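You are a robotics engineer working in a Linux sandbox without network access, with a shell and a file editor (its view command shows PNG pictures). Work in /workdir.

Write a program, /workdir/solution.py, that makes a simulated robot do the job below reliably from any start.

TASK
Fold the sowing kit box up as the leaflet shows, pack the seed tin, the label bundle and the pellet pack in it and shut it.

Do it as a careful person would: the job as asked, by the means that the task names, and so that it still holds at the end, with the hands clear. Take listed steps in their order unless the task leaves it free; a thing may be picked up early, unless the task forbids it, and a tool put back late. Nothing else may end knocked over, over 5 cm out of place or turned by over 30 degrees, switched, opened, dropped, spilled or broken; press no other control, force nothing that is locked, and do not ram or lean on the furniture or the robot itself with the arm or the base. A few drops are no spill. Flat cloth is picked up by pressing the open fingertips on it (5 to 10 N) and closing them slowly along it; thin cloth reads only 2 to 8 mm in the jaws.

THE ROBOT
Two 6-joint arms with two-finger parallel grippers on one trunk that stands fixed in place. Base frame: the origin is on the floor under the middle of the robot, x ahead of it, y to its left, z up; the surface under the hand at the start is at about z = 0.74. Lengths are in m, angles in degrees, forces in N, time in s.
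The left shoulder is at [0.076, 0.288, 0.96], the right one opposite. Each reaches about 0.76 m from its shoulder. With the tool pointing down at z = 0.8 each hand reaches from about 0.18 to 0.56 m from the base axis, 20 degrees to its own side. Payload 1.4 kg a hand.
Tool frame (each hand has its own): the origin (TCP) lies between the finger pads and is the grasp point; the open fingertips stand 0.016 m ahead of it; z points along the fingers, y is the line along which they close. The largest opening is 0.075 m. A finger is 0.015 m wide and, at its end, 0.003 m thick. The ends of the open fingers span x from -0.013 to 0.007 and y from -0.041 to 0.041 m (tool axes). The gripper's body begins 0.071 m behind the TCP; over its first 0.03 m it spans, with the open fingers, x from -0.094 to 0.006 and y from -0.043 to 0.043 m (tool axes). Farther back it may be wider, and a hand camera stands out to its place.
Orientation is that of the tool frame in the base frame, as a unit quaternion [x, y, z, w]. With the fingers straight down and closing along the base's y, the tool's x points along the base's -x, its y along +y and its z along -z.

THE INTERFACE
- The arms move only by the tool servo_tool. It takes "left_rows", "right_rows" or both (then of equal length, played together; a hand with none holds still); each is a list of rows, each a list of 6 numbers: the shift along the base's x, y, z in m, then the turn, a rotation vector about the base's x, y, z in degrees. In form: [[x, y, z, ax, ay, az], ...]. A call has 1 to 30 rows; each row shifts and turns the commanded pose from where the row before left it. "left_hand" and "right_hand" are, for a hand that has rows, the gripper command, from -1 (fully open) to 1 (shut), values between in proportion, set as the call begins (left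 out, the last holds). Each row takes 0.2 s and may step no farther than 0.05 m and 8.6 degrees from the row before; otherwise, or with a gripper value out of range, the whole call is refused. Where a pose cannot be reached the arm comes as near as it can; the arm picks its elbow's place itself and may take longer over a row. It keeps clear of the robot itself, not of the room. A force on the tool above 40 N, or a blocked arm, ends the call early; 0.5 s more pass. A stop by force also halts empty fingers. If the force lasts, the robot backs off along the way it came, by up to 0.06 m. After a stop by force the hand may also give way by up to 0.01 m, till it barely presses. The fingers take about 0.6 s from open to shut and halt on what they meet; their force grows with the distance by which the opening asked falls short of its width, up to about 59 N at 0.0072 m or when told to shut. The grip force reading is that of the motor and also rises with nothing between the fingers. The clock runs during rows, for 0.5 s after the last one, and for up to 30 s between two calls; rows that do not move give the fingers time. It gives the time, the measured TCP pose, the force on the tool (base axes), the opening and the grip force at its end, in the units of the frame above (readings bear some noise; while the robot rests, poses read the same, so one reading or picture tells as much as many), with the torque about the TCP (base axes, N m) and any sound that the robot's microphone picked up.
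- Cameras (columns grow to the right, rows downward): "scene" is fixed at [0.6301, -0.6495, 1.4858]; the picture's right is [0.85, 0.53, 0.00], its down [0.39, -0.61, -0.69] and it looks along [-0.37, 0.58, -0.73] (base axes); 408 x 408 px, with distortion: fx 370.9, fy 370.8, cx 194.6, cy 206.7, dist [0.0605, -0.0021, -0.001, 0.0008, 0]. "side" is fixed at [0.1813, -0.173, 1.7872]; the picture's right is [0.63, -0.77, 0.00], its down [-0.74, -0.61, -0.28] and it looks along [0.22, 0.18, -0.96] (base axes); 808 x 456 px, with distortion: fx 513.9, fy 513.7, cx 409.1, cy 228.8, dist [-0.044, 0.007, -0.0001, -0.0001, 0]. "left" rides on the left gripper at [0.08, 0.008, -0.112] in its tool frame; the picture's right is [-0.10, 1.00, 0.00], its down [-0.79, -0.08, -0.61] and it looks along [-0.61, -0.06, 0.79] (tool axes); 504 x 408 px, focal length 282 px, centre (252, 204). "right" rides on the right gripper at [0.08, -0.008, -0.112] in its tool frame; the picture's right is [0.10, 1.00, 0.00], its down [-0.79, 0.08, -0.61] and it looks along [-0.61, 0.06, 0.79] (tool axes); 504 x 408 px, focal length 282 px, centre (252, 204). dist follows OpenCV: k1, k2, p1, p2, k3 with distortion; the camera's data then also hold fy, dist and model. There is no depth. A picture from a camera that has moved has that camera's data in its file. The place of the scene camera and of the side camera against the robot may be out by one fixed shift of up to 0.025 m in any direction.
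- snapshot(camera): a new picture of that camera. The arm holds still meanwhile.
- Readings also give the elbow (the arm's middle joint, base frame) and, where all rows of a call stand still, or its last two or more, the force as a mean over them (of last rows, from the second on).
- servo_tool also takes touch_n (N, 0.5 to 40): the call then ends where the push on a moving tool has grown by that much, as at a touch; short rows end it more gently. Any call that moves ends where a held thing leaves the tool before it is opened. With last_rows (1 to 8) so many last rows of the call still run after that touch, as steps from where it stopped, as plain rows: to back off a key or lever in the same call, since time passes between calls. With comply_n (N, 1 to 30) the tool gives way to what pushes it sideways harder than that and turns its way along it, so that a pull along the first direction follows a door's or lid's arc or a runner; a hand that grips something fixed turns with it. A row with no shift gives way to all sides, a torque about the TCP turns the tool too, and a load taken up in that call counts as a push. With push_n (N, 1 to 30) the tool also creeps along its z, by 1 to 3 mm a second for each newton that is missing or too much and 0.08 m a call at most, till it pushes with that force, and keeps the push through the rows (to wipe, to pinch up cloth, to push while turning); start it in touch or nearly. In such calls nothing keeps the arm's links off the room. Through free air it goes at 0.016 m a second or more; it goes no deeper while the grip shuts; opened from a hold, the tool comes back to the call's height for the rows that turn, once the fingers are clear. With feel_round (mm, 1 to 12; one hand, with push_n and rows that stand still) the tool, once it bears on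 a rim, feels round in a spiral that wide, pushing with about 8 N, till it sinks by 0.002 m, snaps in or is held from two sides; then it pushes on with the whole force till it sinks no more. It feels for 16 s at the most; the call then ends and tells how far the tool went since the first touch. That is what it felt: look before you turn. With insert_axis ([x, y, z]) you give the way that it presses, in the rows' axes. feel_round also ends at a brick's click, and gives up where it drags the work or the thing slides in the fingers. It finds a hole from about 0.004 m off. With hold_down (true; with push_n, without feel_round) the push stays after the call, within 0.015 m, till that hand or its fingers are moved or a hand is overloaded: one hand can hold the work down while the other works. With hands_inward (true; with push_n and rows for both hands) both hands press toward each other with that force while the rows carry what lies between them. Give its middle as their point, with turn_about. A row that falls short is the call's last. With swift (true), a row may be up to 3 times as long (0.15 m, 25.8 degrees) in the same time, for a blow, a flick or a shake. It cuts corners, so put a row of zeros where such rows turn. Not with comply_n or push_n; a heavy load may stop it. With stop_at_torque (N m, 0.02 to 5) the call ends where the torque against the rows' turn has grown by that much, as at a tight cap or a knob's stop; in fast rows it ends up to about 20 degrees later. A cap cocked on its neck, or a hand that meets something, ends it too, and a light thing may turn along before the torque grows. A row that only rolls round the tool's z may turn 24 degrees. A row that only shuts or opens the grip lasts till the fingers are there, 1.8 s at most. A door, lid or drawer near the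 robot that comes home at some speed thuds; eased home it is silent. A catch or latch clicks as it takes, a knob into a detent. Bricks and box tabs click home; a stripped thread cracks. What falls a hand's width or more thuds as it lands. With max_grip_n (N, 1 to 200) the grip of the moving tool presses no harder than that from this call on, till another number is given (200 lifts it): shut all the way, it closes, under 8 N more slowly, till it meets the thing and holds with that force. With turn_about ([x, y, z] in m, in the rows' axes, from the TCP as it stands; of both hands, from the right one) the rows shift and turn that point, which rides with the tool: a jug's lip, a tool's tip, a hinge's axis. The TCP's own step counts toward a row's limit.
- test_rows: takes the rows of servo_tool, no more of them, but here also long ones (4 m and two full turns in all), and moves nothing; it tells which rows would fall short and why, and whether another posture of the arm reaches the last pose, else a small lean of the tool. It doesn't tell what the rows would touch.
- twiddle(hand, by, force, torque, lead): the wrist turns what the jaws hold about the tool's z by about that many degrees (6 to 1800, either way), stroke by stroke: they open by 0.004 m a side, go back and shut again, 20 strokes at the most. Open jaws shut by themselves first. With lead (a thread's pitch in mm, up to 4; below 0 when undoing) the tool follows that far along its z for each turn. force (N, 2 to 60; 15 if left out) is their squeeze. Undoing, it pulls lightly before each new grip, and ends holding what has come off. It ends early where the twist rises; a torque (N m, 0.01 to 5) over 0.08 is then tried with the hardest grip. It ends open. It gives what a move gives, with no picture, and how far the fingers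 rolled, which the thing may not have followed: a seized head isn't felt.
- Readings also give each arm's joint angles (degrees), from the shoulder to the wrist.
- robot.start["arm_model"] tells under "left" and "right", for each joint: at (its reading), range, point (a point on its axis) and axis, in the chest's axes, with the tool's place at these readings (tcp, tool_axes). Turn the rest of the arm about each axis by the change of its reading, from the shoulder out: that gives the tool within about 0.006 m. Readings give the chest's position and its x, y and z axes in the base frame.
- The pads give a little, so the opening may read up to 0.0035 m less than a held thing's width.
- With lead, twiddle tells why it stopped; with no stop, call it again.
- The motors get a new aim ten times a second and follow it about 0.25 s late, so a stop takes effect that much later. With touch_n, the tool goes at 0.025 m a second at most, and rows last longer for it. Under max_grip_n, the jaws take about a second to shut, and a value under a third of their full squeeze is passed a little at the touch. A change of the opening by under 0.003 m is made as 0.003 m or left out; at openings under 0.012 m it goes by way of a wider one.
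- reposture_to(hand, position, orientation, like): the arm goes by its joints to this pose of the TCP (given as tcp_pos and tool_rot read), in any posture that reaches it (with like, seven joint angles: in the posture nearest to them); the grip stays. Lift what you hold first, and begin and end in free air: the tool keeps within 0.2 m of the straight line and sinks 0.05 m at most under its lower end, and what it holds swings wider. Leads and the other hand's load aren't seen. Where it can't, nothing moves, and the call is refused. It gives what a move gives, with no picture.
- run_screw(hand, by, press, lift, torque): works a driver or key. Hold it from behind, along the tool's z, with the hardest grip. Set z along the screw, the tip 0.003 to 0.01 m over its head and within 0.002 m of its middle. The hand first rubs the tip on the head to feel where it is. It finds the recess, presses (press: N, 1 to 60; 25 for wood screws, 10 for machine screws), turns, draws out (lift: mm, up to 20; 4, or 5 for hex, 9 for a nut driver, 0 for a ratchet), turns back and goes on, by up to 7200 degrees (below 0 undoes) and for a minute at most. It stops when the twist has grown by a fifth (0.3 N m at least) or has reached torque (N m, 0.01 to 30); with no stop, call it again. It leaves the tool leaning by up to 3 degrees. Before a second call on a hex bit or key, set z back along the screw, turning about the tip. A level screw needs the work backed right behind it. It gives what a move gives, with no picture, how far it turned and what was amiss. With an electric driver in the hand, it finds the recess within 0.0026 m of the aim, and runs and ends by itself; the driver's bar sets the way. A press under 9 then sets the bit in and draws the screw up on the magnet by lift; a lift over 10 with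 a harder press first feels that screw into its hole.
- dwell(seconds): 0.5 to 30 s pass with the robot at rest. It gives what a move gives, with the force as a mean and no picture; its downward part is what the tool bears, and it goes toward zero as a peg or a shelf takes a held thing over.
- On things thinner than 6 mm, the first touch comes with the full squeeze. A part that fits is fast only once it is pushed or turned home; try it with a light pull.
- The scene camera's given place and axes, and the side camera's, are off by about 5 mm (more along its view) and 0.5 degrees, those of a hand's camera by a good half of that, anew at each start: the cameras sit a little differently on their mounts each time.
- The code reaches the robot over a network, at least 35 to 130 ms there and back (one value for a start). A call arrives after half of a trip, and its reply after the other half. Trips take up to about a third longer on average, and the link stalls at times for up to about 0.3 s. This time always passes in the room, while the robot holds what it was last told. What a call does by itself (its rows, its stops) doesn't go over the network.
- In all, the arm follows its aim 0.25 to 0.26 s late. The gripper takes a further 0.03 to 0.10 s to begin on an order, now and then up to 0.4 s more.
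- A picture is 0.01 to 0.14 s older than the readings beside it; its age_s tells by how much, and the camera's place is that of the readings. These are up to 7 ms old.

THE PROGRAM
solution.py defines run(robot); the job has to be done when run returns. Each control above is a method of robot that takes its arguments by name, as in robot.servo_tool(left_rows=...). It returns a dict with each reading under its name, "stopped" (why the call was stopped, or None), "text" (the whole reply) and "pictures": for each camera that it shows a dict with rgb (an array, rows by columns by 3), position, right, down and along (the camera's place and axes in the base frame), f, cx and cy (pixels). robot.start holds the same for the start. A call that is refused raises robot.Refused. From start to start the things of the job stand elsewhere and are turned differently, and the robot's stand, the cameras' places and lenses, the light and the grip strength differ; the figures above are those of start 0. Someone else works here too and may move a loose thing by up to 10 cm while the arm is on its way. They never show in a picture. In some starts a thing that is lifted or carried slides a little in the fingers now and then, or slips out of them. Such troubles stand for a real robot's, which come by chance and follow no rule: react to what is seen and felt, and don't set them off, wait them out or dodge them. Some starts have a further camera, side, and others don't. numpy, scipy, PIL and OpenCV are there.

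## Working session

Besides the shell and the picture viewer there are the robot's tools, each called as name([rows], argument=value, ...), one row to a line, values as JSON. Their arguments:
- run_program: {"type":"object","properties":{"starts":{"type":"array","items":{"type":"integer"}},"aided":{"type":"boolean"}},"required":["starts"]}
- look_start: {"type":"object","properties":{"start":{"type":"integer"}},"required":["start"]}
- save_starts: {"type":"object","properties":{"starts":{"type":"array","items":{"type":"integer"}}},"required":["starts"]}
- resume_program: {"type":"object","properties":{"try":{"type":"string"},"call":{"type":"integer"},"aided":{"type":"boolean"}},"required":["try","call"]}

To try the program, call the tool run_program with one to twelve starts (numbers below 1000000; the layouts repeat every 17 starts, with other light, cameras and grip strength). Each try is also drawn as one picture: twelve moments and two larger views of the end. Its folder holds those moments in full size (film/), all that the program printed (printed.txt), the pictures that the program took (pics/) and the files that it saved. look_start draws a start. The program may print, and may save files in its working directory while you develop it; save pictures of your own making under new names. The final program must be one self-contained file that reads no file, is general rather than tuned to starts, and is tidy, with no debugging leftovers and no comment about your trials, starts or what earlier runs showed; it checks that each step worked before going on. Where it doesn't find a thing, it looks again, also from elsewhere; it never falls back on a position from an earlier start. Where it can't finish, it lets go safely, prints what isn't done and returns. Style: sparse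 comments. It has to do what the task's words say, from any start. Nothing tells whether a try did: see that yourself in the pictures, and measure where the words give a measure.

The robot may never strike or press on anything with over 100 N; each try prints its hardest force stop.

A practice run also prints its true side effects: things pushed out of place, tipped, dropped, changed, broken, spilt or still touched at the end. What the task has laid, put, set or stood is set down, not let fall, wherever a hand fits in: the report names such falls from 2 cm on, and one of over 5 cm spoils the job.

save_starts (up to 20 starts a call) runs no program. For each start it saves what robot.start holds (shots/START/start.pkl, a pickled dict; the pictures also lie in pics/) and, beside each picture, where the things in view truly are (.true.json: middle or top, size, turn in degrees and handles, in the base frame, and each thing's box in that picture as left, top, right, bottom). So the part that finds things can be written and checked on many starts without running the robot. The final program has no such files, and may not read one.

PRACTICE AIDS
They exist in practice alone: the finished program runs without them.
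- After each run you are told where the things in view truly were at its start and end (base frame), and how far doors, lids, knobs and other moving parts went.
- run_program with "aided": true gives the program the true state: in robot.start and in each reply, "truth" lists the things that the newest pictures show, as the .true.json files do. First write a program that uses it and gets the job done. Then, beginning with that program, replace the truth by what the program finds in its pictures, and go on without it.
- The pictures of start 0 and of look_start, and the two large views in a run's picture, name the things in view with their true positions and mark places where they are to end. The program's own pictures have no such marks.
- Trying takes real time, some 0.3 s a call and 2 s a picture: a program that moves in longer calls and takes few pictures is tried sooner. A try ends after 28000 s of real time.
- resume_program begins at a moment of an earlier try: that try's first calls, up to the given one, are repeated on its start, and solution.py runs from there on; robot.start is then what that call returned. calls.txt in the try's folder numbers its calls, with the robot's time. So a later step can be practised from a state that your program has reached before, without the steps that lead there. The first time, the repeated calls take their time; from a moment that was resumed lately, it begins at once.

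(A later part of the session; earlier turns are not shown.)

```bash
cd /workdir; cat src/c_arms.py src/e_job.py
```

```text
class Trouble(Exception):
    pass


class Arms:
    """Both arms, moved along paths of true joint angles."""

    def __init__(self, robot):
        self.robot = robot
        self.reading = robot.start
        self.offset = {h: np.zeros(6) for h in HANDS}
        self.aim = {h: self.read(h) for h in HANDS}

    def read(self, hand):
        return vec(*self.reading[hand + '_tcp_pos']), Rot.from_quat(self.reading[hand + '_tool_rot']).as_matrix()

    def width(self, hand):
        return self.reading[hand + '_width']

    def joints(self, hand):
        return ik(hand, *self.read(hand))[0] + self.offset[hand]

    def aimed(self, hand):
        return ik(hand, *self.aim[hand])[0] + self.offset[hand]

    def pose(self, hand):
        return fk(hand, self.joints(hand))

    def point(self, hand, point):
        p, R = self.pose(hand)
        return p + R @ point

    def spheres(self, hand):
        return arm_spheres(hand, self.joints(hand), self.width(hand))

    def force(self, hand, point):
        """The force that the hand puts on what it touches, from how far the joints give."""
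        q = self.joints(hand)
        weight = 1 / vec(0.5, 0.5, 0.5, 0.07, 0.07, 0.07)
        torque = STIFFNESS * np.radians(self.aimed(hand) - q)
        return np.linalg.lstsq(jacobian(hand, q, point).T * weight[:, None], weight * torque, rcond=None)[0]

    def run(self, paths, widths=None, step=0.03, turn=6.0, **options):
        """Plays the paths together. Returns False where the call ended early or fell short."""
        count = max(len(path) for path in paths.values())
        at = dict(self.aim)
        rows = {h: [] for h in paths}
        for i in range(count):
            moves = {}
            for h, path in paths.items():
                p, R = fk(h, path[min(i, len(path) - 1)] - self.offset[h])
                moves[h] = np.r_[p - at[h][0], rotvec(R @ at[h][1].T)]
                at[h] = p, R
            size = max(max(np.linalg.norm(m[:3]) / step, np.linalg.norm(m[3:]) / turn) for m in moves.values())
            n = max(int(np.ceil(size - 1e-6)), 1)
            for h, m in moves.items():
                rows[h] += [(m / n).tolist()] * n
        for h, w in (widths or {}).items():
            options[h + '_hand'] = float(np.clip(1 - 2 * w / WIDE, -1, 1))
        for first in range(0, len(rows[h]), 30):
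            self.reading = self.robot.servo_tool(**{h + '_rows': r[first:first + 30] for h, r in rows.items()}, **options)
            short = [h for h in paths if self.reading['stopped'] or any(k.startswith(h + ' hand out') for k in self.reading)]
            if short:
                for h in paths:
                    self.aim[h] = self.read(h)
                return False
        self.aim = at
        return True

    def move(self, hand, path, width=None, **options):
        return self.run({hand: np.atleast_2d(path)}, None if width is None else {hand: width}, **options)

    def jaws(self, hand, width, force=200, wait=4):
        """Opens or shuts the jaws where the hand is and waits till they rest."""
        self.move(hand, [self.aimed(hand)] * wait, width, max_grip_n=force)
        for _ in range(5):
            before = self.width(hand)
            self.move(hand, [self.aimed(hand)])
            if abs(self.width(hand) - before) < 0.0007:
                break
        return self.width(hand)


def solve(hand, where, R, point, force=None):
    """Joint angles that put a point of the tool somewhere, and press there with a force."""
    q = ik(hand, where - R @ point, R)[0]
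    if force is not None:
        force = np.broadcast_to(force, q.shape[:-1] + (3,))
        flat = q.reshape(-1, 6)
        torque = [jacobian(hand, a, point).T @ f for a, f in zip(flat, force.reshape(-1, 3))]
        q = q + np.degrees(np.array(torque) / STIFFNESS).reshape(q.shape)
    return q


def most_press(hand, q, point):
    """The hardest push down that keeps the aim near enough to the tool for the arm not to count as blocked."""
    J = jacobian(hand, q, point)
    return 0.085 / np.linalg.norm(J @ (J[2] / STIFFNESS))


def pressing(hand, where, R, point, press, push=0):
    press = min(press, most_press(hand, solve(hand, where, R, point), point))
    return solve(hand, where, R, point, push - press * EZ)


PARK = {'left': vec(15, 0, 100, 60, 0, 0), 'right': vec(-15, 0, 100, 60, 0, 0)}
NOSE = vec(0.0015, 0, TIP)
CORNERS = np.array([NOSE + (x, y, 0) for x in (-0.0055, 0.0055) for y in (-0.003, 0.003)])


def astride(out, roll, lean, flip):
    """Tool axes with the jaws across a crease: rolled about it and leant along it."""
    along = np.cross(out, EZ)
    z = -EZ * cosd(lean) + along * sind(lean)
    return rot(along, roll) @ np.c_[np.cross(flip * out, z), flip * out, z]


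def grid(*values):
    return np.array(list(itertools.product(*values)), float).T


def leaning(azimuth, tilt, spin):
    """Tool axes with the fingers down and the hand leant toward an azimuth."""
    return rot(EZ, azimuth) @ rot(EY, tilt) @ rot(EZ, spin - azimuth) @ DOWN


def low_corner(R):
    return 0.0015 + np.clip(-R[2, 0] * 0.05, -0.0055, 0.0055)


class Job:
    def __init__(self, robot):
        self.arms = Arms(robot)
        self.box = None
        self.holder = None
        self.leaflet = None

    def rooms(self, hand, q, width, box=None, skip=(), tip=0.012):
        """How much room each posture leaves to the trunk, the table and the card, in steps of 2 mm."""
        p, R = fk(hand, q)
        spheres = arm_spheres(hand, q, width)
        gap = np.minimum(trunk_gap(spheres), (spheres[..., 18:, 2] - spheres[..., 18:, 3]).min(-1) - TABLE)
        shape = hand_points(hand, width)
        shape = shape[shape[:, 2] < TIP - tip]
        points = p[..., None, :] + shape @ np.swapaxes(R, -1, -2)
        gap = np.minimum(gap, ((points[..., 2] - TABLE) / np.clip((TIP - shape[:, 2]) / 0.1, 0.12, 1)).min(-1))
        gap = np.minimum(gap, self.leaflet.gap(spheres))
        if box is not None:
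            gap = np.minimum(gap, 3 * (box.gap(points, skip) - 0.002))
        return gap * 500

    def room(self, hand, q, width, box=None, skip=(), other=None, tip=0.012):
        other = self.arms.spheres(OTHER[hand]) if other is None else other
        return min(self.rooms(hand, q, width, box, skip, tip).min(), 500 * sphere_gap(arm_spheres(hand, q, width), other).min())

    def choose(self, options, what):
        """The option with most room. Each is (cost, hand, joints, margin, keywords for room, result)."""
        best, result = -np.inf, None
        for cost, hand, q, margin, keywords, value in sorted(options, key=lambda o: o[0] - min(o[3], 20)):
            if min(margin, 20) - cost <= best or margin < 2:
                continue
            room = min(margin, 20, self.room(hand, q, **keywords))
            if room > 0 and room - cost > best:
                best, result = room - cost, value
        if result is None:
            raise Trouble(f'no way to reach {what}')
        return result

    def travel(self, hand, goal, width=None):
        """Through free air to the joint angles of the goal."""
        arms = self.arms
        start = arms.aimed(hand)
        opening = max(arms.width(hand), width or 0)

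        def lifted(q, height):
            p, R = fk(hand, q)
            up, margin = ik(hand, p + vec(0, 0, height), R)
            return up if margin > 1 else np.clip(q + vec(0, -150, 0, 0, 0, 0) * height, *LIMITS.T)

        best = None
        for height, via in itertools.product((0, 0.04, 0.08, 0.14), ([], [PARK[hand]])):
            knots = [start, lifted(start, height), *via, lifted(goal, height), goal]
            path = np.vstack([np.linspace(a, b, int(np.abs(b - a).max() / 5) + 2)[1:] for a, b in zip(knots, knots[1:])])
            score = min(self.room(hand, path, opening, self.box, tip=-0.1), 12) - 0.03 * len(path)
            if best is None or score > best[0]:
                best = score, path
        if not arms.move(hand, best[1], width, step=0.045, turn=8, max_grip_n=200):
            raise Trouble('an arm was stopped on its way')

    def park(self, hand):
        if np.abs(self.arms.aimed(hand) - PARK[hand]).max() > 3:
            self.travel(hand, PARK[hand])

    def settle(self, hand, where, R, point, tolerance=0.0012):
        """Brings a point of the tool to a place in free air and returns the aim's lead."""
        lead = np.zeros(3)
        for _ in range(5):
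            self.arms.move(hand, solve(hand, where + lead, R, point), step=0.015)
            error = where - self.arms.point(hand, point)
            if np.linalg.norm(error * (1, 1, 0.4)) < tolerance:
                break
            lead += 0.6 * error
        return lead

    def plan_ratchet(self, name, spots, spans):
        _, crease, out, _ = PANELS[name]
        along, box, width = np.cross(out, EZ), self.box, reach_of(name) + 0.018
        parked = {h: arm_spheres(OTHER[h], PARK[OTHER[h]], WIDE) for h in HANDS}
        options = []
        for hand, flip, lean, spot, (low, top, cost) in itertools.product(HANDS, (1, -1), range(-30, 31, 10), spots, spans):
            R = box.axes @ astride(out, np.r_[low, np.linspace(-4, top + 2, 5)], lean, flip)
            point = vec(low_corner(R[1]), -flip * width / 2, TIP)
            place = box.world(crease + spot * along - 0.006 * out + vec(0, 0, CARD / 2))
            q, margin = ik(hand, place - R @ point + np.outer([0.026 * sind(-low), 0, 0, 0, 0, 0], 2.4 * EZ), R)
            if margin.min() > 2:
                pressed = vec(*[pressing(hand, place, r, point, 20) for r in R[1::2]])
                margin = min(margin.min(), joint_room(pressed).min() + 3, 500 * trunk_gap(arm_spheres(hand, pressed, width)).min())
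                keywords = dict(width=width, box=box, skip=box.flat() + [name], other=parked[hand])
                cost += 0.25 * abs(lean) + 30 * abs(spot - spots[0]) + 2 * max(18 - most_press(hand, q[1], point), 0)
                options.append((cost, hand, q, margin, keywords, (hand, flip, lean, spot, low, top)))
        return self.choose(options, 'the ' + name)

    def ratchet(self, name, spots, lift_only=False):
        """Folds a flap that lies on the table: one fingertip holds the card down, the other carries the edge over."""
        arms, box = self.arms, self.box
        _, crease, out, _ = PANELS[name]
        length = reach_of(name)
        spans = ((0, 55, 0), (0, 48, 3)) if lift_only else ((-15, 52, 0), (-8, 52, 1), (-15, 47, 2), (0, 56, 3), (-20, 42, 5))
        hand, flip, lean, spot, low, top = self.plan_ratchet(name, spots, spans)
        say('ratchet', name, hand, flip, lean, spot, low, top)
        self.park(OTHER[hand])
        upright = box.axes @ astride(out, 0, lean, flip)
        outward = box.axes @ out
        axis = np.cross(outward, EZ)
        nose = vec(low_corner(upright), 0, TIP)

        def pad(width, share=1.0):
            return nose - flip * (width / 2 + 0.001) * (2 * share - 1) * EY

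        def at(place, R, width, press=0.0, share=1.0):
            return pressing(hand, place + R @ (pad(width, share) - pad(width)), R, pad(width, share), press)

        def anchor():
            return arms.point(hand, pad(arms.width(hand)))

        inset = 0.0035 if lift_only else 0.012
        place = box.world(crease + spot * np.cross(out, EZ) - inset * out + vec(0, 0, CARD / 2))
        width = length + inset + 0.009
        R = rot(axis, -np.degrees(CARD / width)) @ upright
        self.travel(hand, at(place + 0.07 * EZ, R, width), width)
        lead = self.settle(hand, place + 0.008 * EZ, R, pad(width))
        arms.move(hand, at(place + lead, R, width, 2), step=0.004)
        arms.move(hand, at(np.r_[anchor()[:2], place[2]], R, width, 20, 0.5), step=0.012)
        place, R = anchor(), arms.pose(hand)[1]
        say('  level', fmt(rotvec(R @ upright.T) @ np.c_[axis, outward, EZ]), fmt(box.local(place) * 1e3))
        rolls = np.linspace(0, top + 3, 16)
        for _ in range(6):
            angle = box.angles[name]
            span = length * cosd(angle) + inset
            share = 0.75 if angle < 8 else 0.9
            arms.move(hand, at(place, R, width, 22, share), step=0.012)
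            arms.move(hand, [at(place, R, span, 22, share)] * 2, span - inset - 0.008, step=0.0015, max_grip_n=9)
            place, held = anchor(), arms.width(hand)
            say('  shut', round(held * 1e3, 1), 'expected', round(span * 1e3, 1), arms.reading[hand + '_grip_force'])
            for part in np.split(rolls[1:], 3):
                arms.move(hand, [at(place, rot(axis, a) @ R, arms.width(hand) - 0.001, 22) for a in part])
                say('    grip', arms.reading[hand + '_grip_force'])
            if arms.reading[hand + '_grip_force'] > 3:
                box.angles[name] = rest_after(top + np.degrees(np.arcsin(min(sind(angle) + 0.7 * inset / length, 1))))
            place, width = anchor(), min(length + inset + 0.012, WIDE)
            arms.move(hand, at(place, rot(axis, rolls[-1]) @ R, width, 14), width, step=0.003, max_grip_n=200)
            if box.angles[name] > (8 if lift_only else 49 + low):
                break
            arms.move(hand, [at(place, rot(axis, a) @ R, width, 14) for a in rolls[-4::-3]])
        else:
            raise Trouble(f'the {name} did not fold')
        if lift_only:
            arms.move(hand, [at(place + 0.05 * sind(top - a + 10) * EZ, rot(axis, a) @ R, width) for a in rolls[::-3]], step=0.02)
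            return
        hinge = np.r_[(place + 0.006 * outward)[:2], TABLE + CARD / 2]

        def on_wall(radius, angle, roll, press=0.0):
            return solve(hand, hinge + radius * rot(axis, angle) @ outward, rot(axis, roll) @ upright, nose, -press * EZ)

        arms.move(hand, [at(place, rot(axis, a) @ R, width, 8) for a in rolls[-4::-3]])
        arms.move(hand, at(place + 0.012 * EZ, R, width), step=0.015)
        angle = box.angles[name]
        arms.move(hand, on_wall(0.019, angle, low), 0.056, step=0.01)
        arms.move(hand, [on_wall(0.019, angle, low)] * 2 + [on_wall(0.019, 90 + low, low)], 0, step=0.004, max_grip_n=15)
        if arms.jaws(hand, 0, 32, wait=2) > 0.008:
            raise Trouble(f'the {name} did not come upright')
        hinge[:2] = (arms.point(hand, nose) - 0.019 * rot(axis, 90 + low) @ outward)[:2]
        rolls = np.linspace(low, min(top, 48), 14)
        arms.move(hand, [on_wall(0.019, 90 + a, a, 7) for a in rolls])
        arms.move(hand, [on_wall(0.019, 90 + a, a, 3) for a in np.linspace(rolls[-1], max(low, -10), 8)])
        arms.move(hand, [arms.aimed(hand)] * 3, 0.05, max_grip_n=200)
        arms.move(hand, solve(hand, hinge + 0.08 * EZ + 0.006 * outward, upright, nose), step=0.015)
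        box.angles[name] = rest_after(90 + rolls[-1])
```

```bash
cd /workdir; cat src/f_two.py dev/shim.py dev/t4.py dev/t3.py
```

```text
    def stances(self, hand, spots, states, press):
        """Ways to press on the card with shut fingers: room, spheres, and what hold() needs."""
        R = leaning(*grid(range(0, 360, 45), (0, 15, 30, 42), range(0, 360, 30)))
        R = R[np.unique(np.round(R.reshape(-1, 9), 3) + 0.0, axis=0, return_index=True)[1]]
        corner = CORNERS[np.argmin(R[:, 2] @ CORNERS.T, axis=1)]
        found = []
        for rank, spot in enumerate(spots):
            place = self.box.world(vec(*spot, CARD))
            q, margin = ik(hand, place - apply(R, corner), R)
            keep = np.flatnonzero(margin > 7)
            room = np.minimum(margin[keep] - 4, 20)
            for box in states:
                room = np.minimum(room, self.rooms(hand, q[keep], 0, box, box.flat()))
            for i, r in zip(keep, room):
                if r > 3:
                    weak = max(press - most_press(hand, q[i], corner[i]), 0)
                    found.append((r - rank - 8 * (1 + R[i, 2, 2]) - weak, q[i], (hand, place, R[i], corner[i], press)))
        return sorted(found, key=lambda f: -f[0])[:400]

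    def pair(self, works, spots, states, press, what):
        """The best way for one hand to work while the other holds. Works are (score, hand, joints, width, result)."""
        best, result = 0, None
        holds = {}
        for score, hand, q, width, value in sorted(works, key=lambda w: -w[0])[:60]:
            other = OTHER[hand]
            if other not in holds:
                found = self.stances(other, spots, states, press)
                holds[other] = found, arm_spheres(other, np.array([f[1] for f in found]).reshape(-1, 6), 0)
            found, spheres = holds[other]
            if not found or score <= best:
                continue
            gap = sphere_gap(arm_spheres(hand, q, width)[:, None], spheres[None]).min(0)
            total = np.minimum(np.minimum([f[0] for f in found], (gap - 0.015) * 400), score)
            i = np.argmax(total + 0.05 * np.array([f[0] for f in found]))
            if total[i] > best:
                best, result = total[i], (value, found[i][2])
        if result is None:
            raise Trouble(f'no way to reach {what} with both hands')
        say('pair', what, round(best, 1))
        return result

    def hold(self, hand, place, R, point, press):
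        arms = self.arms
        self.travel(hand, solve(hand, place + 0.07 * EZ, R, point), 0)
        lead = self.settle(hand, place + 0.008 * EZ, R, point, 0.003)
        arms.move(hand, solve(hand, place + lead, R, point, -3 * EZ), step=0.004)
        place = np.r_[arms.point(hand, point)[:2], place[2]]
        arms.move(hand, pressing(hand, place, R, point, press), step=0.012)
        self.holder = hand, place, R, point, press
        self.held_at = arms.point(hand, point)

    def let_go(self):
        hand, place, R, point, _ = self.holder
        self.holder = None
        place = np.r_[self.arms.point(hand, point)[:2], place[2]]
        self.arms.move(hand, [solve(hand, place + h * EZ, R, point) for h in (0, 0.02, 0.07)], step=0.02)

    def slid(self):
        hand, _, _, point, _ = self.holder
        return (self.arms.point(hand, point) - self.held_at) * (1, 1, 0)

    def follow(self, hand, places, R, point, forces, widths=None, limit=16, **options):
        """Leads a point of the tool along places on the box, while the other hand takes up the push."""
        arms = self.arms
        other, place, axes, corner, press = self.holder
        lead = np.zeros(6)
        for i in [*range(len(places)), -1]:
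            felt = arms.force(hand, point[i])
            lead *= min(limit / np.linalg.norm(felt), 1)
            paths = {hand: [solve(hand, places[i] + self.slid(), R[i], point[i], forces[i]) + lead],
                     other: [pressing(other, place, axes, corner, press, -0.6 * felt * (1, 1, 0))]}
            if not arms.run(paths, None if widths is None else {hand: widths[i]}, step=0.012, **options):
                raise Trouble('an arm was stopped')
            error = places[i] + self.slid() - arms.point(hand, point[i])
            lead += 0.8 * (solve(hand, places[i] + self.slid(), R[i], point[i]) - arms.joints(hand))
            say('      err', fmt(error @ self.box.axes * 1e3, 0), 'slid', fmt(self.slid() @ self.box.axes * 1e3, 0), 'ff', fmt(forces[i] @ self.box.axes), 'felt', fmt(arms.force(hand, point[i]) @ self.box.axes))

    def touching(self, box, name, spot, R, shape):
        """Where the tool must be to touch the outer face of a panel with its nose over a spot; and the point that touches."""
        _, crease, out, outline = PANELS[name]
        axes, t = box.frames()[name]
        local = axes.T @ R
        p = np.r_[spot, 0] - local @ shape[0]
        points = p[:, None] + shape @ np.swapaxes(local, 1, 2)
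        over = ((points[..., :2] > outline.min(0) - 0.001) & (points[..., :2] < outline.max(0) + 0.001)).all(-1)
        depth = np.where(over, points[..., 2], -1)
        p[:, 2] -= depth.max(1)
        weight = np.exp((depth - depth.max(1, keepdims=True)) / 0.0005)
        return p @ axes.T + t, (weight @ shape) / weight.sum(1, keepdims=True)

    def pushing(self, box, creases, place):
        """The force at a place that holds these creases as the box has them."""
        levers = [np.cross(axis, place - point) for point, axis in map(box.hinge, creases)]
        moments = [self.box.spring(n, box.angles[n]) for n in creases]
        return np.linalg.lstsq(np.r_[levers, 0.006 * np.eye(3)], np.r_[moments, 0, 0, 0], rcond=None)[0]

    def take_hold(self, stance, hand, q, width):
        """Keeps the present hold where it leaves room for the other hand's path, else takes the new one."""
        if self.holder:
            here = self.box.local(self.holder[1])
            near = sphere_gap(arm_spheres(hand, q, width), self.arms.spheres(self.holder[0])).min() < 0.025
            if self.holder[0] == hand or near or np.linalg.norm(here - self.box.local(stance[1])) > 0.03:
                self.let_go()
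        if not self.holder:
            self.park(hand)
            self.hold(*stance)

    def push(self, name, states, spot, creases, spots, press=20):
        """Pushes a panel through these states with shut fingers."""
        box, arms = self.box, self.arms
        angles = vec(*[s.angles[name] for s in states])
        way = box.hinge(name)[1][2]
        turns = (0, 0.5, 0.8) if abs(way) > 0.5 else (0,)
        azimuth, tilt, spin, turn = grid(range(0, 360, 45), (0, 15, 30, 42), range(0, 360, 30), turns)
        shape, works = finger_points(0), []
        for hand in HANDS:
            keep = np.arange(len(spin))
            score = np.full(len(spin), 20.0)
            cost = 2 * turn + 0.05 * tilt
            joints = np.zeros((len(spin), 6, 6))
            for k, n in enumerate(np.linspace(0, len(states) - 1, 6).round().astype(int)):
                R = leaning(azimuth[keep], tilt[keep], spin[keep] + way * turn[keep] * angles[n])
                p, point = self.touching(states[n], name, spot, R, shape)
                joints[keep, k], margin = ik(hand, p, R)
                ok = margin > 4
                keep, margin, point = keep[ok], margin[ok], point[ok]
                room = self.rooms(hand, joints[keep, k], 0, states[n], [name], tip=-1)
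                score[keep] = np.minimum(score[keep], np.minimum(margin, room))
                cost[keep] += 60 * np.linalg.norm(point - shape[0], axis=1)
                keep = keep[score[keep] > 2]
            works += [(score[i] + 8 - cost[i], hand, joints[i], 0, (hand, i)) for i in keep]
        (hand, i), stance = self.pair(works, spots, states[::4], press, 'the ' + name)
        say(name, hand, azimuth[i], tilt[i], spin[i], turn[i], 'hold', stance[0], fmt(box.local(stance[1]) * 1e3), fmt(-stance[2][:, 2], 2))
        R = leaning(azimuth[i], tilt[i], spin[i] + way * turn[i] * angles)
        p, point = map(np.concatenate, zip(*[self.touching(s, name, spot, r[None], shape) for s, r in zip(states, R)]))
        places = p + apply(R, point)
        forces = [0.6 * self.pushing(s, creases, c) for s, c in zip(states, places)]
        self.take_hold(stance, hand, ik(hand, p, R)[0], 0)
        start = places[0] - 0.016 * states[0].frames()[name][0][:, 2]
        self.travel(hand, solve(hand, start + 0.05 * EZ, R[0], point[0]), 0)
        arms.move(hand, solve(hand, start, R[0], point[0]), step=0.015)
        self.follow(hand, places, R, point, forces)
        back = np.flatnonzero(angles > rest_after(angles[-1]) - 35)[::-1]
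        path = [solve(hand, places[k], R[k], point[k]) for k in back]
        last = back[-1]
        arms.move(hand, path + [solve(hand, places[last] + 0.05 * EZ, R[last], point[last])], step=0.02)

    def fold_ear(self, name, bend, spots):
        box = self.box
        side, crease, out, _ = PANELS[name]
        spot = vec(np.sign(crease[0]) * 0.109, crease[1] + 0.043 * out[1])
        states = [box.bent({name: a, side: box.angles[side] + 7 * cosd(a) * a / 100}) for a in np.linspace(box.angles[name], bend, 13)]
        self.push(name, states, spot, [name], spots)
        box.angles[name] = rest_after(bend)

    def right_side(self, name, spots):
        box = self.box
        states = [box.bent({name: a}) for a in np.linspace(box.angles[name], 92, 5)]
        self.push(name, states, vec(np.sign(PANELS[name][1][0]) * 0.118, 0), [name], spots)

    def front(self, wall, over):
        return self.box.bent({'front wall': wall, 'wall top': over / 2, 'inner wall': over / 2})

    def astride_works(self, out, states, places, rolls, points, widths, skip):
        """The ways to lead a finger along places with the jaws across a crease."""
        works = []
        for hand, flip, lean in itertools.product(HANDS, (1, -1), range(-40, 41, 10)):
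            R = self.box.axes @ astride(out, rolls, lean, flip)
            point = points * (1, flip, 1) + low_corner(self.box.axes @ astride(out, 0, lean, flip)) * EX
            q, margin = ik(hand, places - apply(R, point), R)
            if margin.min() > 3:
                room = min(self.rooms(hand, a, w, s, skip) for a, w, s in zip(q, widths, states))
                works.append((min(margin.min(), room, 20) - 0.2 * abs(lean), hand, q, max(widths), (hand, R, point, q, lean)))
        return works

    def raise_front(self, spots):
        box, arms = self.box, self.arms
        creases = ['front wall', 'wall top', 'inner wall']
        begun = box.angles['wall top'] + box.angles['inner wall']
        knots = vec((0, begun), (5, begun + 8), (14, begun + 16), (25, begun + 22), (38, 48), (52, 52), (66, 58), (78, 68), (86, 84), (88, 100), (88, 120))
        wall, over = (np.interp(np.arange(0, 10.1, 0.5), range(11), k) for k in knots.T)
        slope = wall + over
        states = [self.front(a, b) for a, b in zip(wall, over)]
        width, roll = 0.04, -28
        frames = [s.frames()['inner wall'] for s in states]
        edges = vec(*[t + R @ (0, -0.1778, 0) for R, t in frames])
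        depth = np.minimum((edges[:, 2] - TABLE - 0.004) / cosd(roll), 0.014)
        past = slope > 90 + roll
        places = edges + (depth * past)[:, None] * vec(*[R[:, 1] for R, _ in frames])
        points = np.c_[0 * depth, 0 * depth + width / 2, TIP - depth * ~past]
        works = self.astride_works(-EY, states, places, 0 * slope + roll, points, [width] * len(states), creases)
        (hand, R, point, q, lean), stance = self.pair(works, spots, states[::5], 25, 'the front wall')
        say('front', hand, lean, 'hold', stance[0], fmt(box.local(stance[1]) * 1e3), fmt(-stance[2][:, 2], 2))
        forces = [0.6 * self.pushing(s, creases, c) for s, c in zip(states, places)]
        self.take_hold(stance, hand, q, width)
        start = places[0] - 0.012 * box.axes[:, 1]
        self.travel(hand, solve(hand, start + 0.06 * EZ, R[0], point[0]), width)
        self.settle(hand, start + 0.002 * EZ, R[0], point[0], 0.002)
        self.follow(hand, places, R, point, forces)
        path = [solve(hand, places[k] - 0.01 * frames[k][0][:, 2], R[k], point[k]) for k in range(20, 7, -1)]
        arms.move(hand, path + [solve(hand, places[8] + 0.04 * EZ - 0.02 * box.axes[:, 1], R[8], point[8])], step=0.02)


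import pickle
from PIL import Image
np.set_printoptions(precision=4, suppress=True, linewidth=170)
OFF0 = {'left': np.array([-0.6, -0.09, 0.01, -0.27, 2.12, -2.8]), 'right': np.array([0.29, 0.12, 0.14, 0.64, -1.96, -2.59])}
_f = None
MOCK = globals().get('MOCK', False)
def say(*a):
    global _f
    if _f is None: _f = open('out.txt', 'w')
    print(*a, file=_f, flush=True)
def fmt(v, n=1): return '[' + ' '.join(f'{x:.{n}f}' for x in v) + ']'
SHORT = {n: ''.join(w[0] for w in n.split()).upper() for n in PANELS}
class Spy:
    def __init__(s, robot):
        s.robot = robot; s.start = robot.start; s.Refused = robot.Refused; s.n = 0; s.truth = {}; s.job = None; s.log = []; s.last = robot.start; s.verbose = True; s.note(robot.start); s.prev = ''
    def note(s, r):
        t = r.get('truth')
        if t: s.fresh = {x['name'].replace('sowing kit box ', ''): x for x in t}; s.truth.update(s.fresh)
    def box(s):
        b = s.truth['sowing kit box']; c = b['centre']
        A = [(PANELS[k][1][:2], np.array(s.fresh[k]['pivot'][:2]) - c[:2]) for k in ('left side', 'right side', 'back wall', 'front wall') if k in s.fresh]
        y2 = np.degrees(np.arctan2(sum(a[0] * b[1] - a[1] * b[0] for a, b in A), sum(a @ b for a, b in A))) if A else b['yaw']
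        return Box(c[0], c[1], b['yaw'] + 0.5 * np.clip(wrap(y2 - b['yaw']), -1, 1), {n: s.truth[n]['now'] if n in s.truth and n != 'base' else 0.0 for n in PANELS})
    def state(s):
        if 'sowing kit box' not in s.truth: return ''
        b = s.box(); t = s.truth['sowing kit box']['tilt']
        return f'box {b.x*1e3:.0f} {b.y*1e3:.0f} {b.yaw:.1f}' + (f' tilt{t}' if t else ''), {SHORT[n]: round(a) for n, a in b.angles.items()}
    def servo_tool(s, **k):
        r = s.robot.servo_tool(**k); s.n += 1; s.note(r); s.last = r
        odd = [f'{k}: {str(v)[:110]}' for k, v in r.items() if k not in s.start and 'joints allow' not in k and 'mean force' not in k and 'so far' not in k]
        if s.verbose or odd:
            o = f'#{s.n}'; st = s.state()
            for h in HANDS:
                if h + '_rows' in k and s.job:
                    a = s.job.arms; a.reading = r; b = s.box() if st else s.job.box
                    o += f" {h[0].upper()}{fmt(b.local(a.point(h, NOSE)) * 1e3, 0) if b else ''} w{r[h + '_width'] * 1e3:.0f} f{fmt(-np.array(r[h + '_force']) @ (b.axes if b else np.eye(3)), 0)}"
            if st:
                if s.prev:
                    o += ' ' + ' '.join(f'{n}={a}' for n, a in st[1].items() if a != s.prev[1][n]) + (' ' + st[0] if st[0] != s.prev[0] else '')
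                s.prev = st
            say(o, *odd)
        return r
    def snapshot(s, camera):
        r = s.robot.snapshot(camera=camera); s.n += 1; s.note(r); return r
    def photo(s, camera, name):
        r = s.snapshot(camera); Image.fromarray(r['pictures'][camera]['rgb']).save(name + '.png')
        s.log.append((camera, name, {k: v for k, v in {**s.last, **r}.items() if k != 'text'})); pickle.dump(s.log, open('log.pkl', 'wb'))
    def __getattr__(s, k): return getattr(s.robot, k)
    def summary(s):
        st = s.state(); say('==', st[0], ' '.join(f'{n}={a}' for n, a in st[1].items() if a))
def aided_job(robot):
    spy = Spy(robot); job = Job(spy); spy.job = job; job.arms.offset = {h: OFF0[h].copy() for h in HANDS}
    def see():
        spy.snapshot('side'); job.box = spy.box(); spy.summary()
    job.leaflet = Leaflet(vec(0.616, -0.056, TABLE), vec(0.530, 0.362, TABLE))
    job.see = see; see()
    return spy, job
def run(robot):
    spy,job=aided_job(robot)
    if MOCK: job.box=Box(.404,.086,15.1).but(left_side=58,right_side=63,left_front_ear=75,right_front_ear=75,left_back_ear=75,right_back_ear=75)
    spots=[(0,0.04),(0.03,0.04),(-0.03,0.04)]
    for name in ('left side','right side'):
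        job.right_side(name,spots+[(0,0.1),(0,0.15),(0,-0.1)])
        if not MOCK: job.see()
    job.raise_front(spots);job.see();spy.photo('right','a');spy.photo('scene','b')
def run(robot):
    spy,job=aided_job(robot)
    if MOCK: job.box=Box(.404,.086,15.1).but(left_side=72,right_side=80)
    for name in ('left front ear','right front ear'):
        job.fold_ear(name,145,[(0,0.06),(0,0.1),(0,0.15),(0,0.2)])
        if not MOCK: job.see()
    for name in ('left back ear','right back ear'):
        job.fold_ear(name,145,[(0,-0.1),(0,-0.15)])
        if not MOCK: job.see()
    job.let_go();job.park('left');job.park('right');job.see()
```

```bash
cd /workdir; ls shots/0 shots/0/pics; cat shots/0/pics/*side*.true.json | head -c 5000; echo; cat dev/dry.py
```

```text
shots/0:
pics
start.pkl

shots/0/pics:
000_left.json
000_left.png
000_left.true.json
000_right.json
000_right.png
000_right.true.json
000_scene.json
000_scene.png
000_scene.true.json
000_side.json
000_side.png
000_side.true.json
{"time_s": 0.0, "things": [{"name": "sowing kit box", "centre": [0.406, 0.093, 0.741], "size": [0.163, 0.153, 0.003], "yaw": 16.0, "tilt": 0, "foot_top_z": [0.74, 0.743], "box": [332, 190, 429, 264]}, {"name": "seed tin", "centre": [0.613, -0.158, 0.75], "size": [0.053, 0.053, 0.02], "yaw": 118.0, "tilt": 0, "foot_top_z": [0.74, 0.76], "box": [523, 199, 550, 226]}, {"name": "sowing kit box inside", "top": [0.406, 0.094, 0.743], "size": [0.136, 0.116], "yaw": 16.0}, {"name": "label bundle", "centre": [0.431, -0.2, 0.749], "size": [0.1, 0.02, 0.018], "yaw": -17.0, "tilt": 0, "foot_top_z": [0.74, 0.758], "box": [481, 274, 519, 307]}, {"name": "pellet pack", "centre": [0.342, -0.332, 0.75], "size": [0.07, 0.045, 0.02], "yaw": -178.0, "tilt": 0, "foot_top_z": [0.74, 0.76]}, {"name": "sowing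 kit box left side", "centre": [0.305, 0.063, 0.741], "moves": "turns", "axis": [-0.28, 0.96, 0.0], "pivot": [0.328, 0.069, 0.741], "now": -0.0, "shut_open": [90.0, 0.0], "box": [324, 237, 399, 285]}, {"name": "sowing kit box left back ear", "centre": [0.277, 0.159, 0.741], "handles": [[0.28, 0.181, 0.741]], "moves": "turns", "axis": [0.96, 0.28, 0.0], "pivot": [0.284, 0.133, 0.741], "now": 0.0, "shut_open": [90.0, 0.0], "box": [303, 229, 333, 257]}, {"name": "sowing kit box left front ear", "centre": [0.334, -0.036, 0.741], "handles": [[0.35, -0.055, 0.741]], "moves": "turns", "axis": [-0.96, -0.28, 0.0], "pivot": [0.325, -0.008, 0.741], "now": -0.0, "shut_open": [90.0, 0.0], "box": [391, 265, 425, 291]}, {"name": "sowing kit box back wall", "centre": [0.378, 0.189, 0.741], "moves": "turns", "axis": [0.96, 0.28, 0.0], "pivot": [0.385, 0.166, 0.741], "now": -0.0, "shut_open": [90.0, 0.0], "box": [312, 199, 345, 236]}, {"name": "sowing kit box front wall", "centre": [0.435, -0.004, 0.741], "moves": "turns", "axis": [-0.96, -0.28, 0.0], "pivot": [0.428, 0.019, 0.741], "now": -0.0, "shut_open": [90.0, 0.0], "box": [401, 195, 451, 273]}, {"name": "sowing kit box wall top", "centre": [0.442, -0.03, 0.741], "moves": "turns", "axis": [-0.96, -0.28, 0.0], "pivot": [0.441, -0.027, 0.741], "now": -0.0, "shut_open": [90.0, 0.0], "box": [423, 204, 453, 273]}, {"name": "sowing kit box inner wall", "centre": [0.45, -0.056, 0.741], "handles": [[0.455, -0.071, 0.741]], "moves": "turns", "axis": [-0.96, -0.28, 0.0], "pivot": [0.443, -0.033, 0.741], "now": 0.0, "shut_open": [90.0, 0.0], "box": [426, 205, 473, 280]}, {"name": "sowing kit box right side", "centre": [0.508, 0.122, 0.741], "moves": "turns", "axis": [0.28, -0.96, 0.0], "pivot": [0.484, 0.116, 0.741], "now": -0.0, "shut_open":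 [90.0, 0.0], "box": [402, 171, 437, 194]}, {"name": "sowing kit box left lid wing", "centre": [0.258, 0.257, 0.741], "handles": [[0.242, 0.263, 0.741]], "moves": "turns", "axis": [-0.28, 0.96, 0.0], "pivot": [0.277, 0.259, 0.741], "now": 0.0, "shut_open": [90.0, 0.0], "box": [254, 203, 305, 235]}, {"name": "sowing kit box lid", "centre": [0.351, 0.281, 0.741], "moves": "turns", "axis": [0.96, 0.28, 0.0], "pivot": [0.371, 0.212, 0.741], "now": 0.0, "shut_open": [90.0, 0.0], "box": [253, 175, 326, 223]}, {"name": "sowing kit box right back ear", "centre": [0.479, 0.218, 0.741], "handles": [[0.469, 0.237, 0.741]], "moves": "turns", "axis": [0.96, 0.28, 0.0], "pivot": [0.487, 0.193, 0.741], "now": 0.0, "shut_open": [90.0, 0.0]}]}
import sys,pickle,json,glob,os
import numpy as np
from scipy.spatial.transform import Rotation as Rot
src=open('/workdir/solution.py').read()
s=int(sys.argv[1]) if len(sys.argv)>1 else 0
seen=set()
class Mock:
    class Refused(Exception): pass
    def __init__(m):
        m.start=pickle.load(open(f'/workdir/shots/{s}/start.pkl','rb'));th={}
        for f in glob.glob(f'/workdir/shots/{s}/pics/*.true.json'):
            for t in json.load(open(f))['things']: th[t['name']]=t
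        m.start['truth']=list(th.values());m.r={k:v for k,v in m.start.items()};m.n=0
    def servo_tool(m,**k):
        m.n+=1;r=dict(m.r)
        for h in('left','right'):
            for row in k.get(h+'_rows',[]):
                assert np.linalg.norm(row[:3])<=0.05 and np.linalg.norm(row[3:])<=8.6
                r[h+'_tcp_pos']=list(np.array(r[h+'_tcp_pos'])+row[:3])
                r[h+'_tool_rot']=list((Rot.from_rotvec(row[3:],degrees=True)*Rot.from_quat(r[h+'_tool_rot'])).as_quat())
                q,mg=G['ik'](h,np.array(r[h+'_tcp_pos']),Rot.from_quat(r[h+'_tool_rot']).as_matrix())
                if mg<0 and (m.n,h) not in seen: seen.add((m.n,h));print('row out of reach, call',m.n,h,np.round(q),round(mg,1))
            if h+'_hand' in k: r[h+'_width']=max((1-k[h+'_hand'])/2*0.075,0.0) if k[h+'_hand']<1 or k.get('max_grip_n',200)==200 else 0.003
            r[h+'_grip_force']=10
        m.r=r;return r
    def snapshot(m,camera): m.n+=1;return {'stopped':None,'pictures':{camera:m.start['pictures'][camera]},'truth':m.start['truth']}
    def dwell(m,seconds): m.n+=1;return m.r
os.makedirs('/tmp/dry',exist_ok=True);os.chdir('/tmp/dry')
G={'__name__':'sol','MOCK':True};exec(compile(src,'solution.py','exec'),G);m=Mock();G['run'](m);print('dry ok, calls',m.n)
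```

View /workdir/start0/pics/000_side.png

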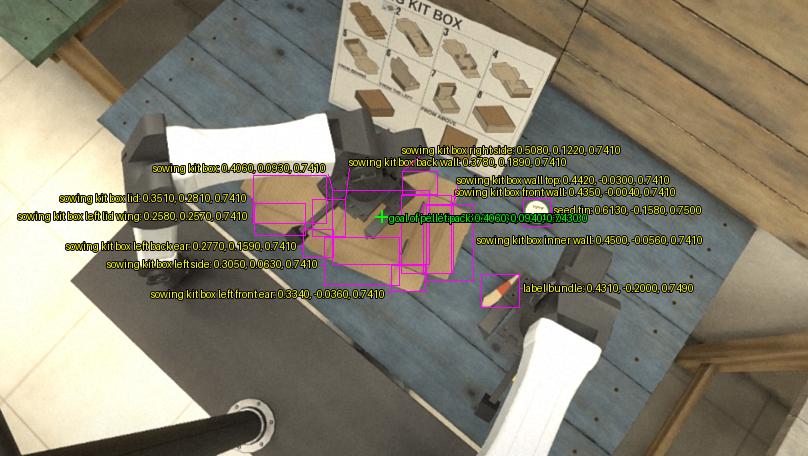

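View /workdir/start0/pics/000_scene.png

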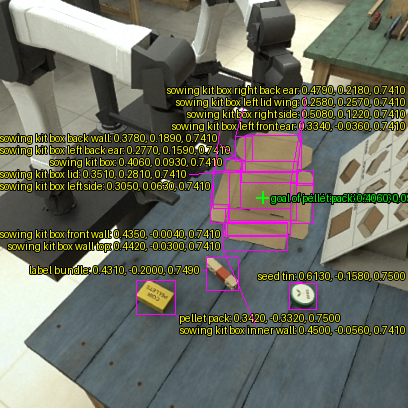

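```bash
cd /workdir; sed -n '/def ratchet/,/def stances/p' runs/023_start0/solution.py | head -90; head -40 runs/023_start0/out.txt
```

```text
    def ratchet(self, name, spots, tops, lift_only=False):
        """Folds a flap that lies on the table: one fingertip holds the card down, the other carries the edge over."""
        arms, box = self.arms, self.box
        _, crease, out, _ = PANELS[name]
        length = reach_of(name)
        hand, flip, lean, spot, top = self.plan_ratchet(name, spots, tops)
        say('ratchet', name, hand, flip, lean, spot, top)
        self.park(OTHER[hand])
        corner = low_corner(box.axes @ astride(out, 0, lean, flip))
        outward = box.axes @ out
        hinge = box.world(crease + spot * np.cross(out, EZ) + vec(0, 0, CARD / 2))

        def axes(roll):
            return box.axes @ astride(out, roll, lean, flip)

        def pad(width):
            return vec(corner, -flip * (width / 2 + 0.001), TIP)

        def at(place, roll, width, press=0.0):
            return pressing(hand, place, axes(roll), pad(width), press)

        def anchor():
            return np.r_[arms.point(hand, pad(arms.width(hand)))[:2], TABLE + CARD]

        for stroke in range(5):
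            angle = box.angles[name]
            span = length * cosd(angle) + CARD * sind(angle)
            inset = 0.0035 if lift_only else min(0.022, WIDE - 0.013 - span)
            width = min(span + inset + 0.012, WIDE)
            level = -np.degrees((CARD + 0.001) / width) if angle < 5 else 0
            squeeze = 16 if angle < 5 else 12
            place = hinge - inset * outward
            if stroke == 0:
                self.travel(hand, at(place + 0.07 * EZ, level, width), width)
            arms.move(hand, at(place + 0.02 * EZ, level, width), width, max_grip_n=200)
            lead = self.settle(hand, place + 0.008 * EZ, axes(level), pad(width))
            arms.move(hand, at(place + lead, level, width, 2), step=0.004)
            place = anchor()
            arms.move(hand, at(place, level, width, 22), step=0.012)
            arms.move(hand, at(place, level, span + inset, 22), 0, step=0.002, max_grip_n=squeeze)
            held = arms.jaws(hand, 0, squeeze, wait=2)
            say('  shut', round(held * 1e3, 1), 'expected', round((span + inset) * 1e3, 1))
            place = anchor()
            for roll in np.linspace(level, top, 8)[1:]:
                arms.move(hand, at(place, roll, arms.width(hand) - 0.001, 22), turn=3)
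            over = arms.jaws(hand, 0, squeeze, wait=2) < inset + 0.008
            if over:
                for roll in (top, top + 3):
                    arms.move(hand, at(place, roll, arms.width(hand), 20), turn=3)
                for roll in np.linspace(top, 0, 4)[1:]:
                    arms.move(hand, at(place, roll, arms.width(hand), 16), turn=4)
                hinge = anchor() + (arms.width(hand) - 0.001) * outward
                arms.move(hand, at(anchor(), 0, 0.06, 6), 0.06, step=0.004, max_grip_n=200)
                arms.move(hand, at(hinge - 0.02 * outward + 0.07 * EZ, 0, 0.06), step=0.012)
                box.angles[name] = rest_after(90 + top)
                return
            bent = top + np.degrees(np.arcsin(min((inset * sind(top) + length * sind(angle)) / length, 1)))
            box.angles[name] = rest_after(bent)
            hinge = anchor() + inset * outward
            arms.move(hand, at(anchor(), top, WIDE, 5), WIDE, step=0.003, max_grip_n=200)
            arms.move(hand, [at(hinge - inset * outward + 0.03 * EZ, a, WIDE) for a in np.linspace(top, 0, 9)])
            if lift_only:
                return
        raise Trouble(f'the {name} did not fold')

    def stances(self, hand, spots, states, press):
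== box 406 93 16.3 
ratchet inner wall left -1 -20 0 55
#2 R[-172 -446 243] w75 f[0 1 0]
#3 L[4 -159 75] w62 f[0 0 -0] 
#4 L[5 -160 25] w62 f[3 -3 -0] 
#5 L[5 -160 13] w62 f[1 -2 0] 
#6 L[4 -159 8] w62 f[1 -0 -4] 
#7 L[-0 -160 3] w61 f[2 -7 -20] 
#8 L[2 -155 3] w47 f[-2 2 -21]  box 407 90 16.2
#9 L[1 -155 3] w47 f[-1 0 -21] 
#10 L[1 -155 3] w47 f[-1 0 -20] 
  shut 47.0 expected 49.8
#11 L[2 -154 6] w47 f[-1 2 -18] WT=1 IW=6
#12 L[3 -152 11] w46 f[-2 0 -16] WT=5 IW=10
#13 L[3 -151 14] w44 f[-0 -1 -13] WT=8 IW=16
#14 L[3 -150 18] w41 f[1 0 -13] WT=7 IW=25
#15 L[4 -148 21] w41 f[-1 1 -11] IW=34
#16 L[4 -145 23] w41 f[-1 0 -9] WT=8 IW=42
#17 L[4 -142 25] w40 f[-1 -0 -11] IW=50
#18 L[3 -142 25] w40 f[-0 0 -11] 
#19 L[3 -142 25] w40 f[1 -0 -10] 
#20 L[3 -152 39] w75 f[1 -0 -6] WT=-1 IW=23
#21 L[6 -172 37] w75 f[2 -5 -0]  box 406 92 16.0
== box 406 92 16.0 WT=-1 IW=23
ratchet left side left -1 -20 0.03 42
#23 L[-107 25 72] w75 f[-1 1 -0] 
#24 L[-107 23 25] w75 f[0 -2 -2] 
#25 L[-107 25 12] w75 f[-1 -0 -0] 
#26 L[-109 27 5] w75 f[1 -1 -4] 
#27 L[-113 32 2] w75 f[-3 0 -22]  box 406 92 16.1
#28 L[-103 30 3] w57 f[1 -1 -19]  box 401 91 16.2
#29 L[-103 30 3] w57 f[0 -1 -20] 
#30 L[-103 30 3] w57 f[-0 -1 -21] 
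  shut 57.0 expected 62.0
#31 L[-102 31 5] w57 f[0 1 -20] LS=6
#32 L[-100 31 8] w56 f[2 -0 -19] LS=14
#33 L[-98 31 11] w55 f[2 1 -19] LS=22
#34 L[-102 31 13] w45 f[0 2 -16] LS=27 box 402 91 16.1
#35 L[-101 31 14] w43 f[4 1 -20] LS=33
#36 L[-98 31 16] w43 f[4 1 -21] LS=40
```

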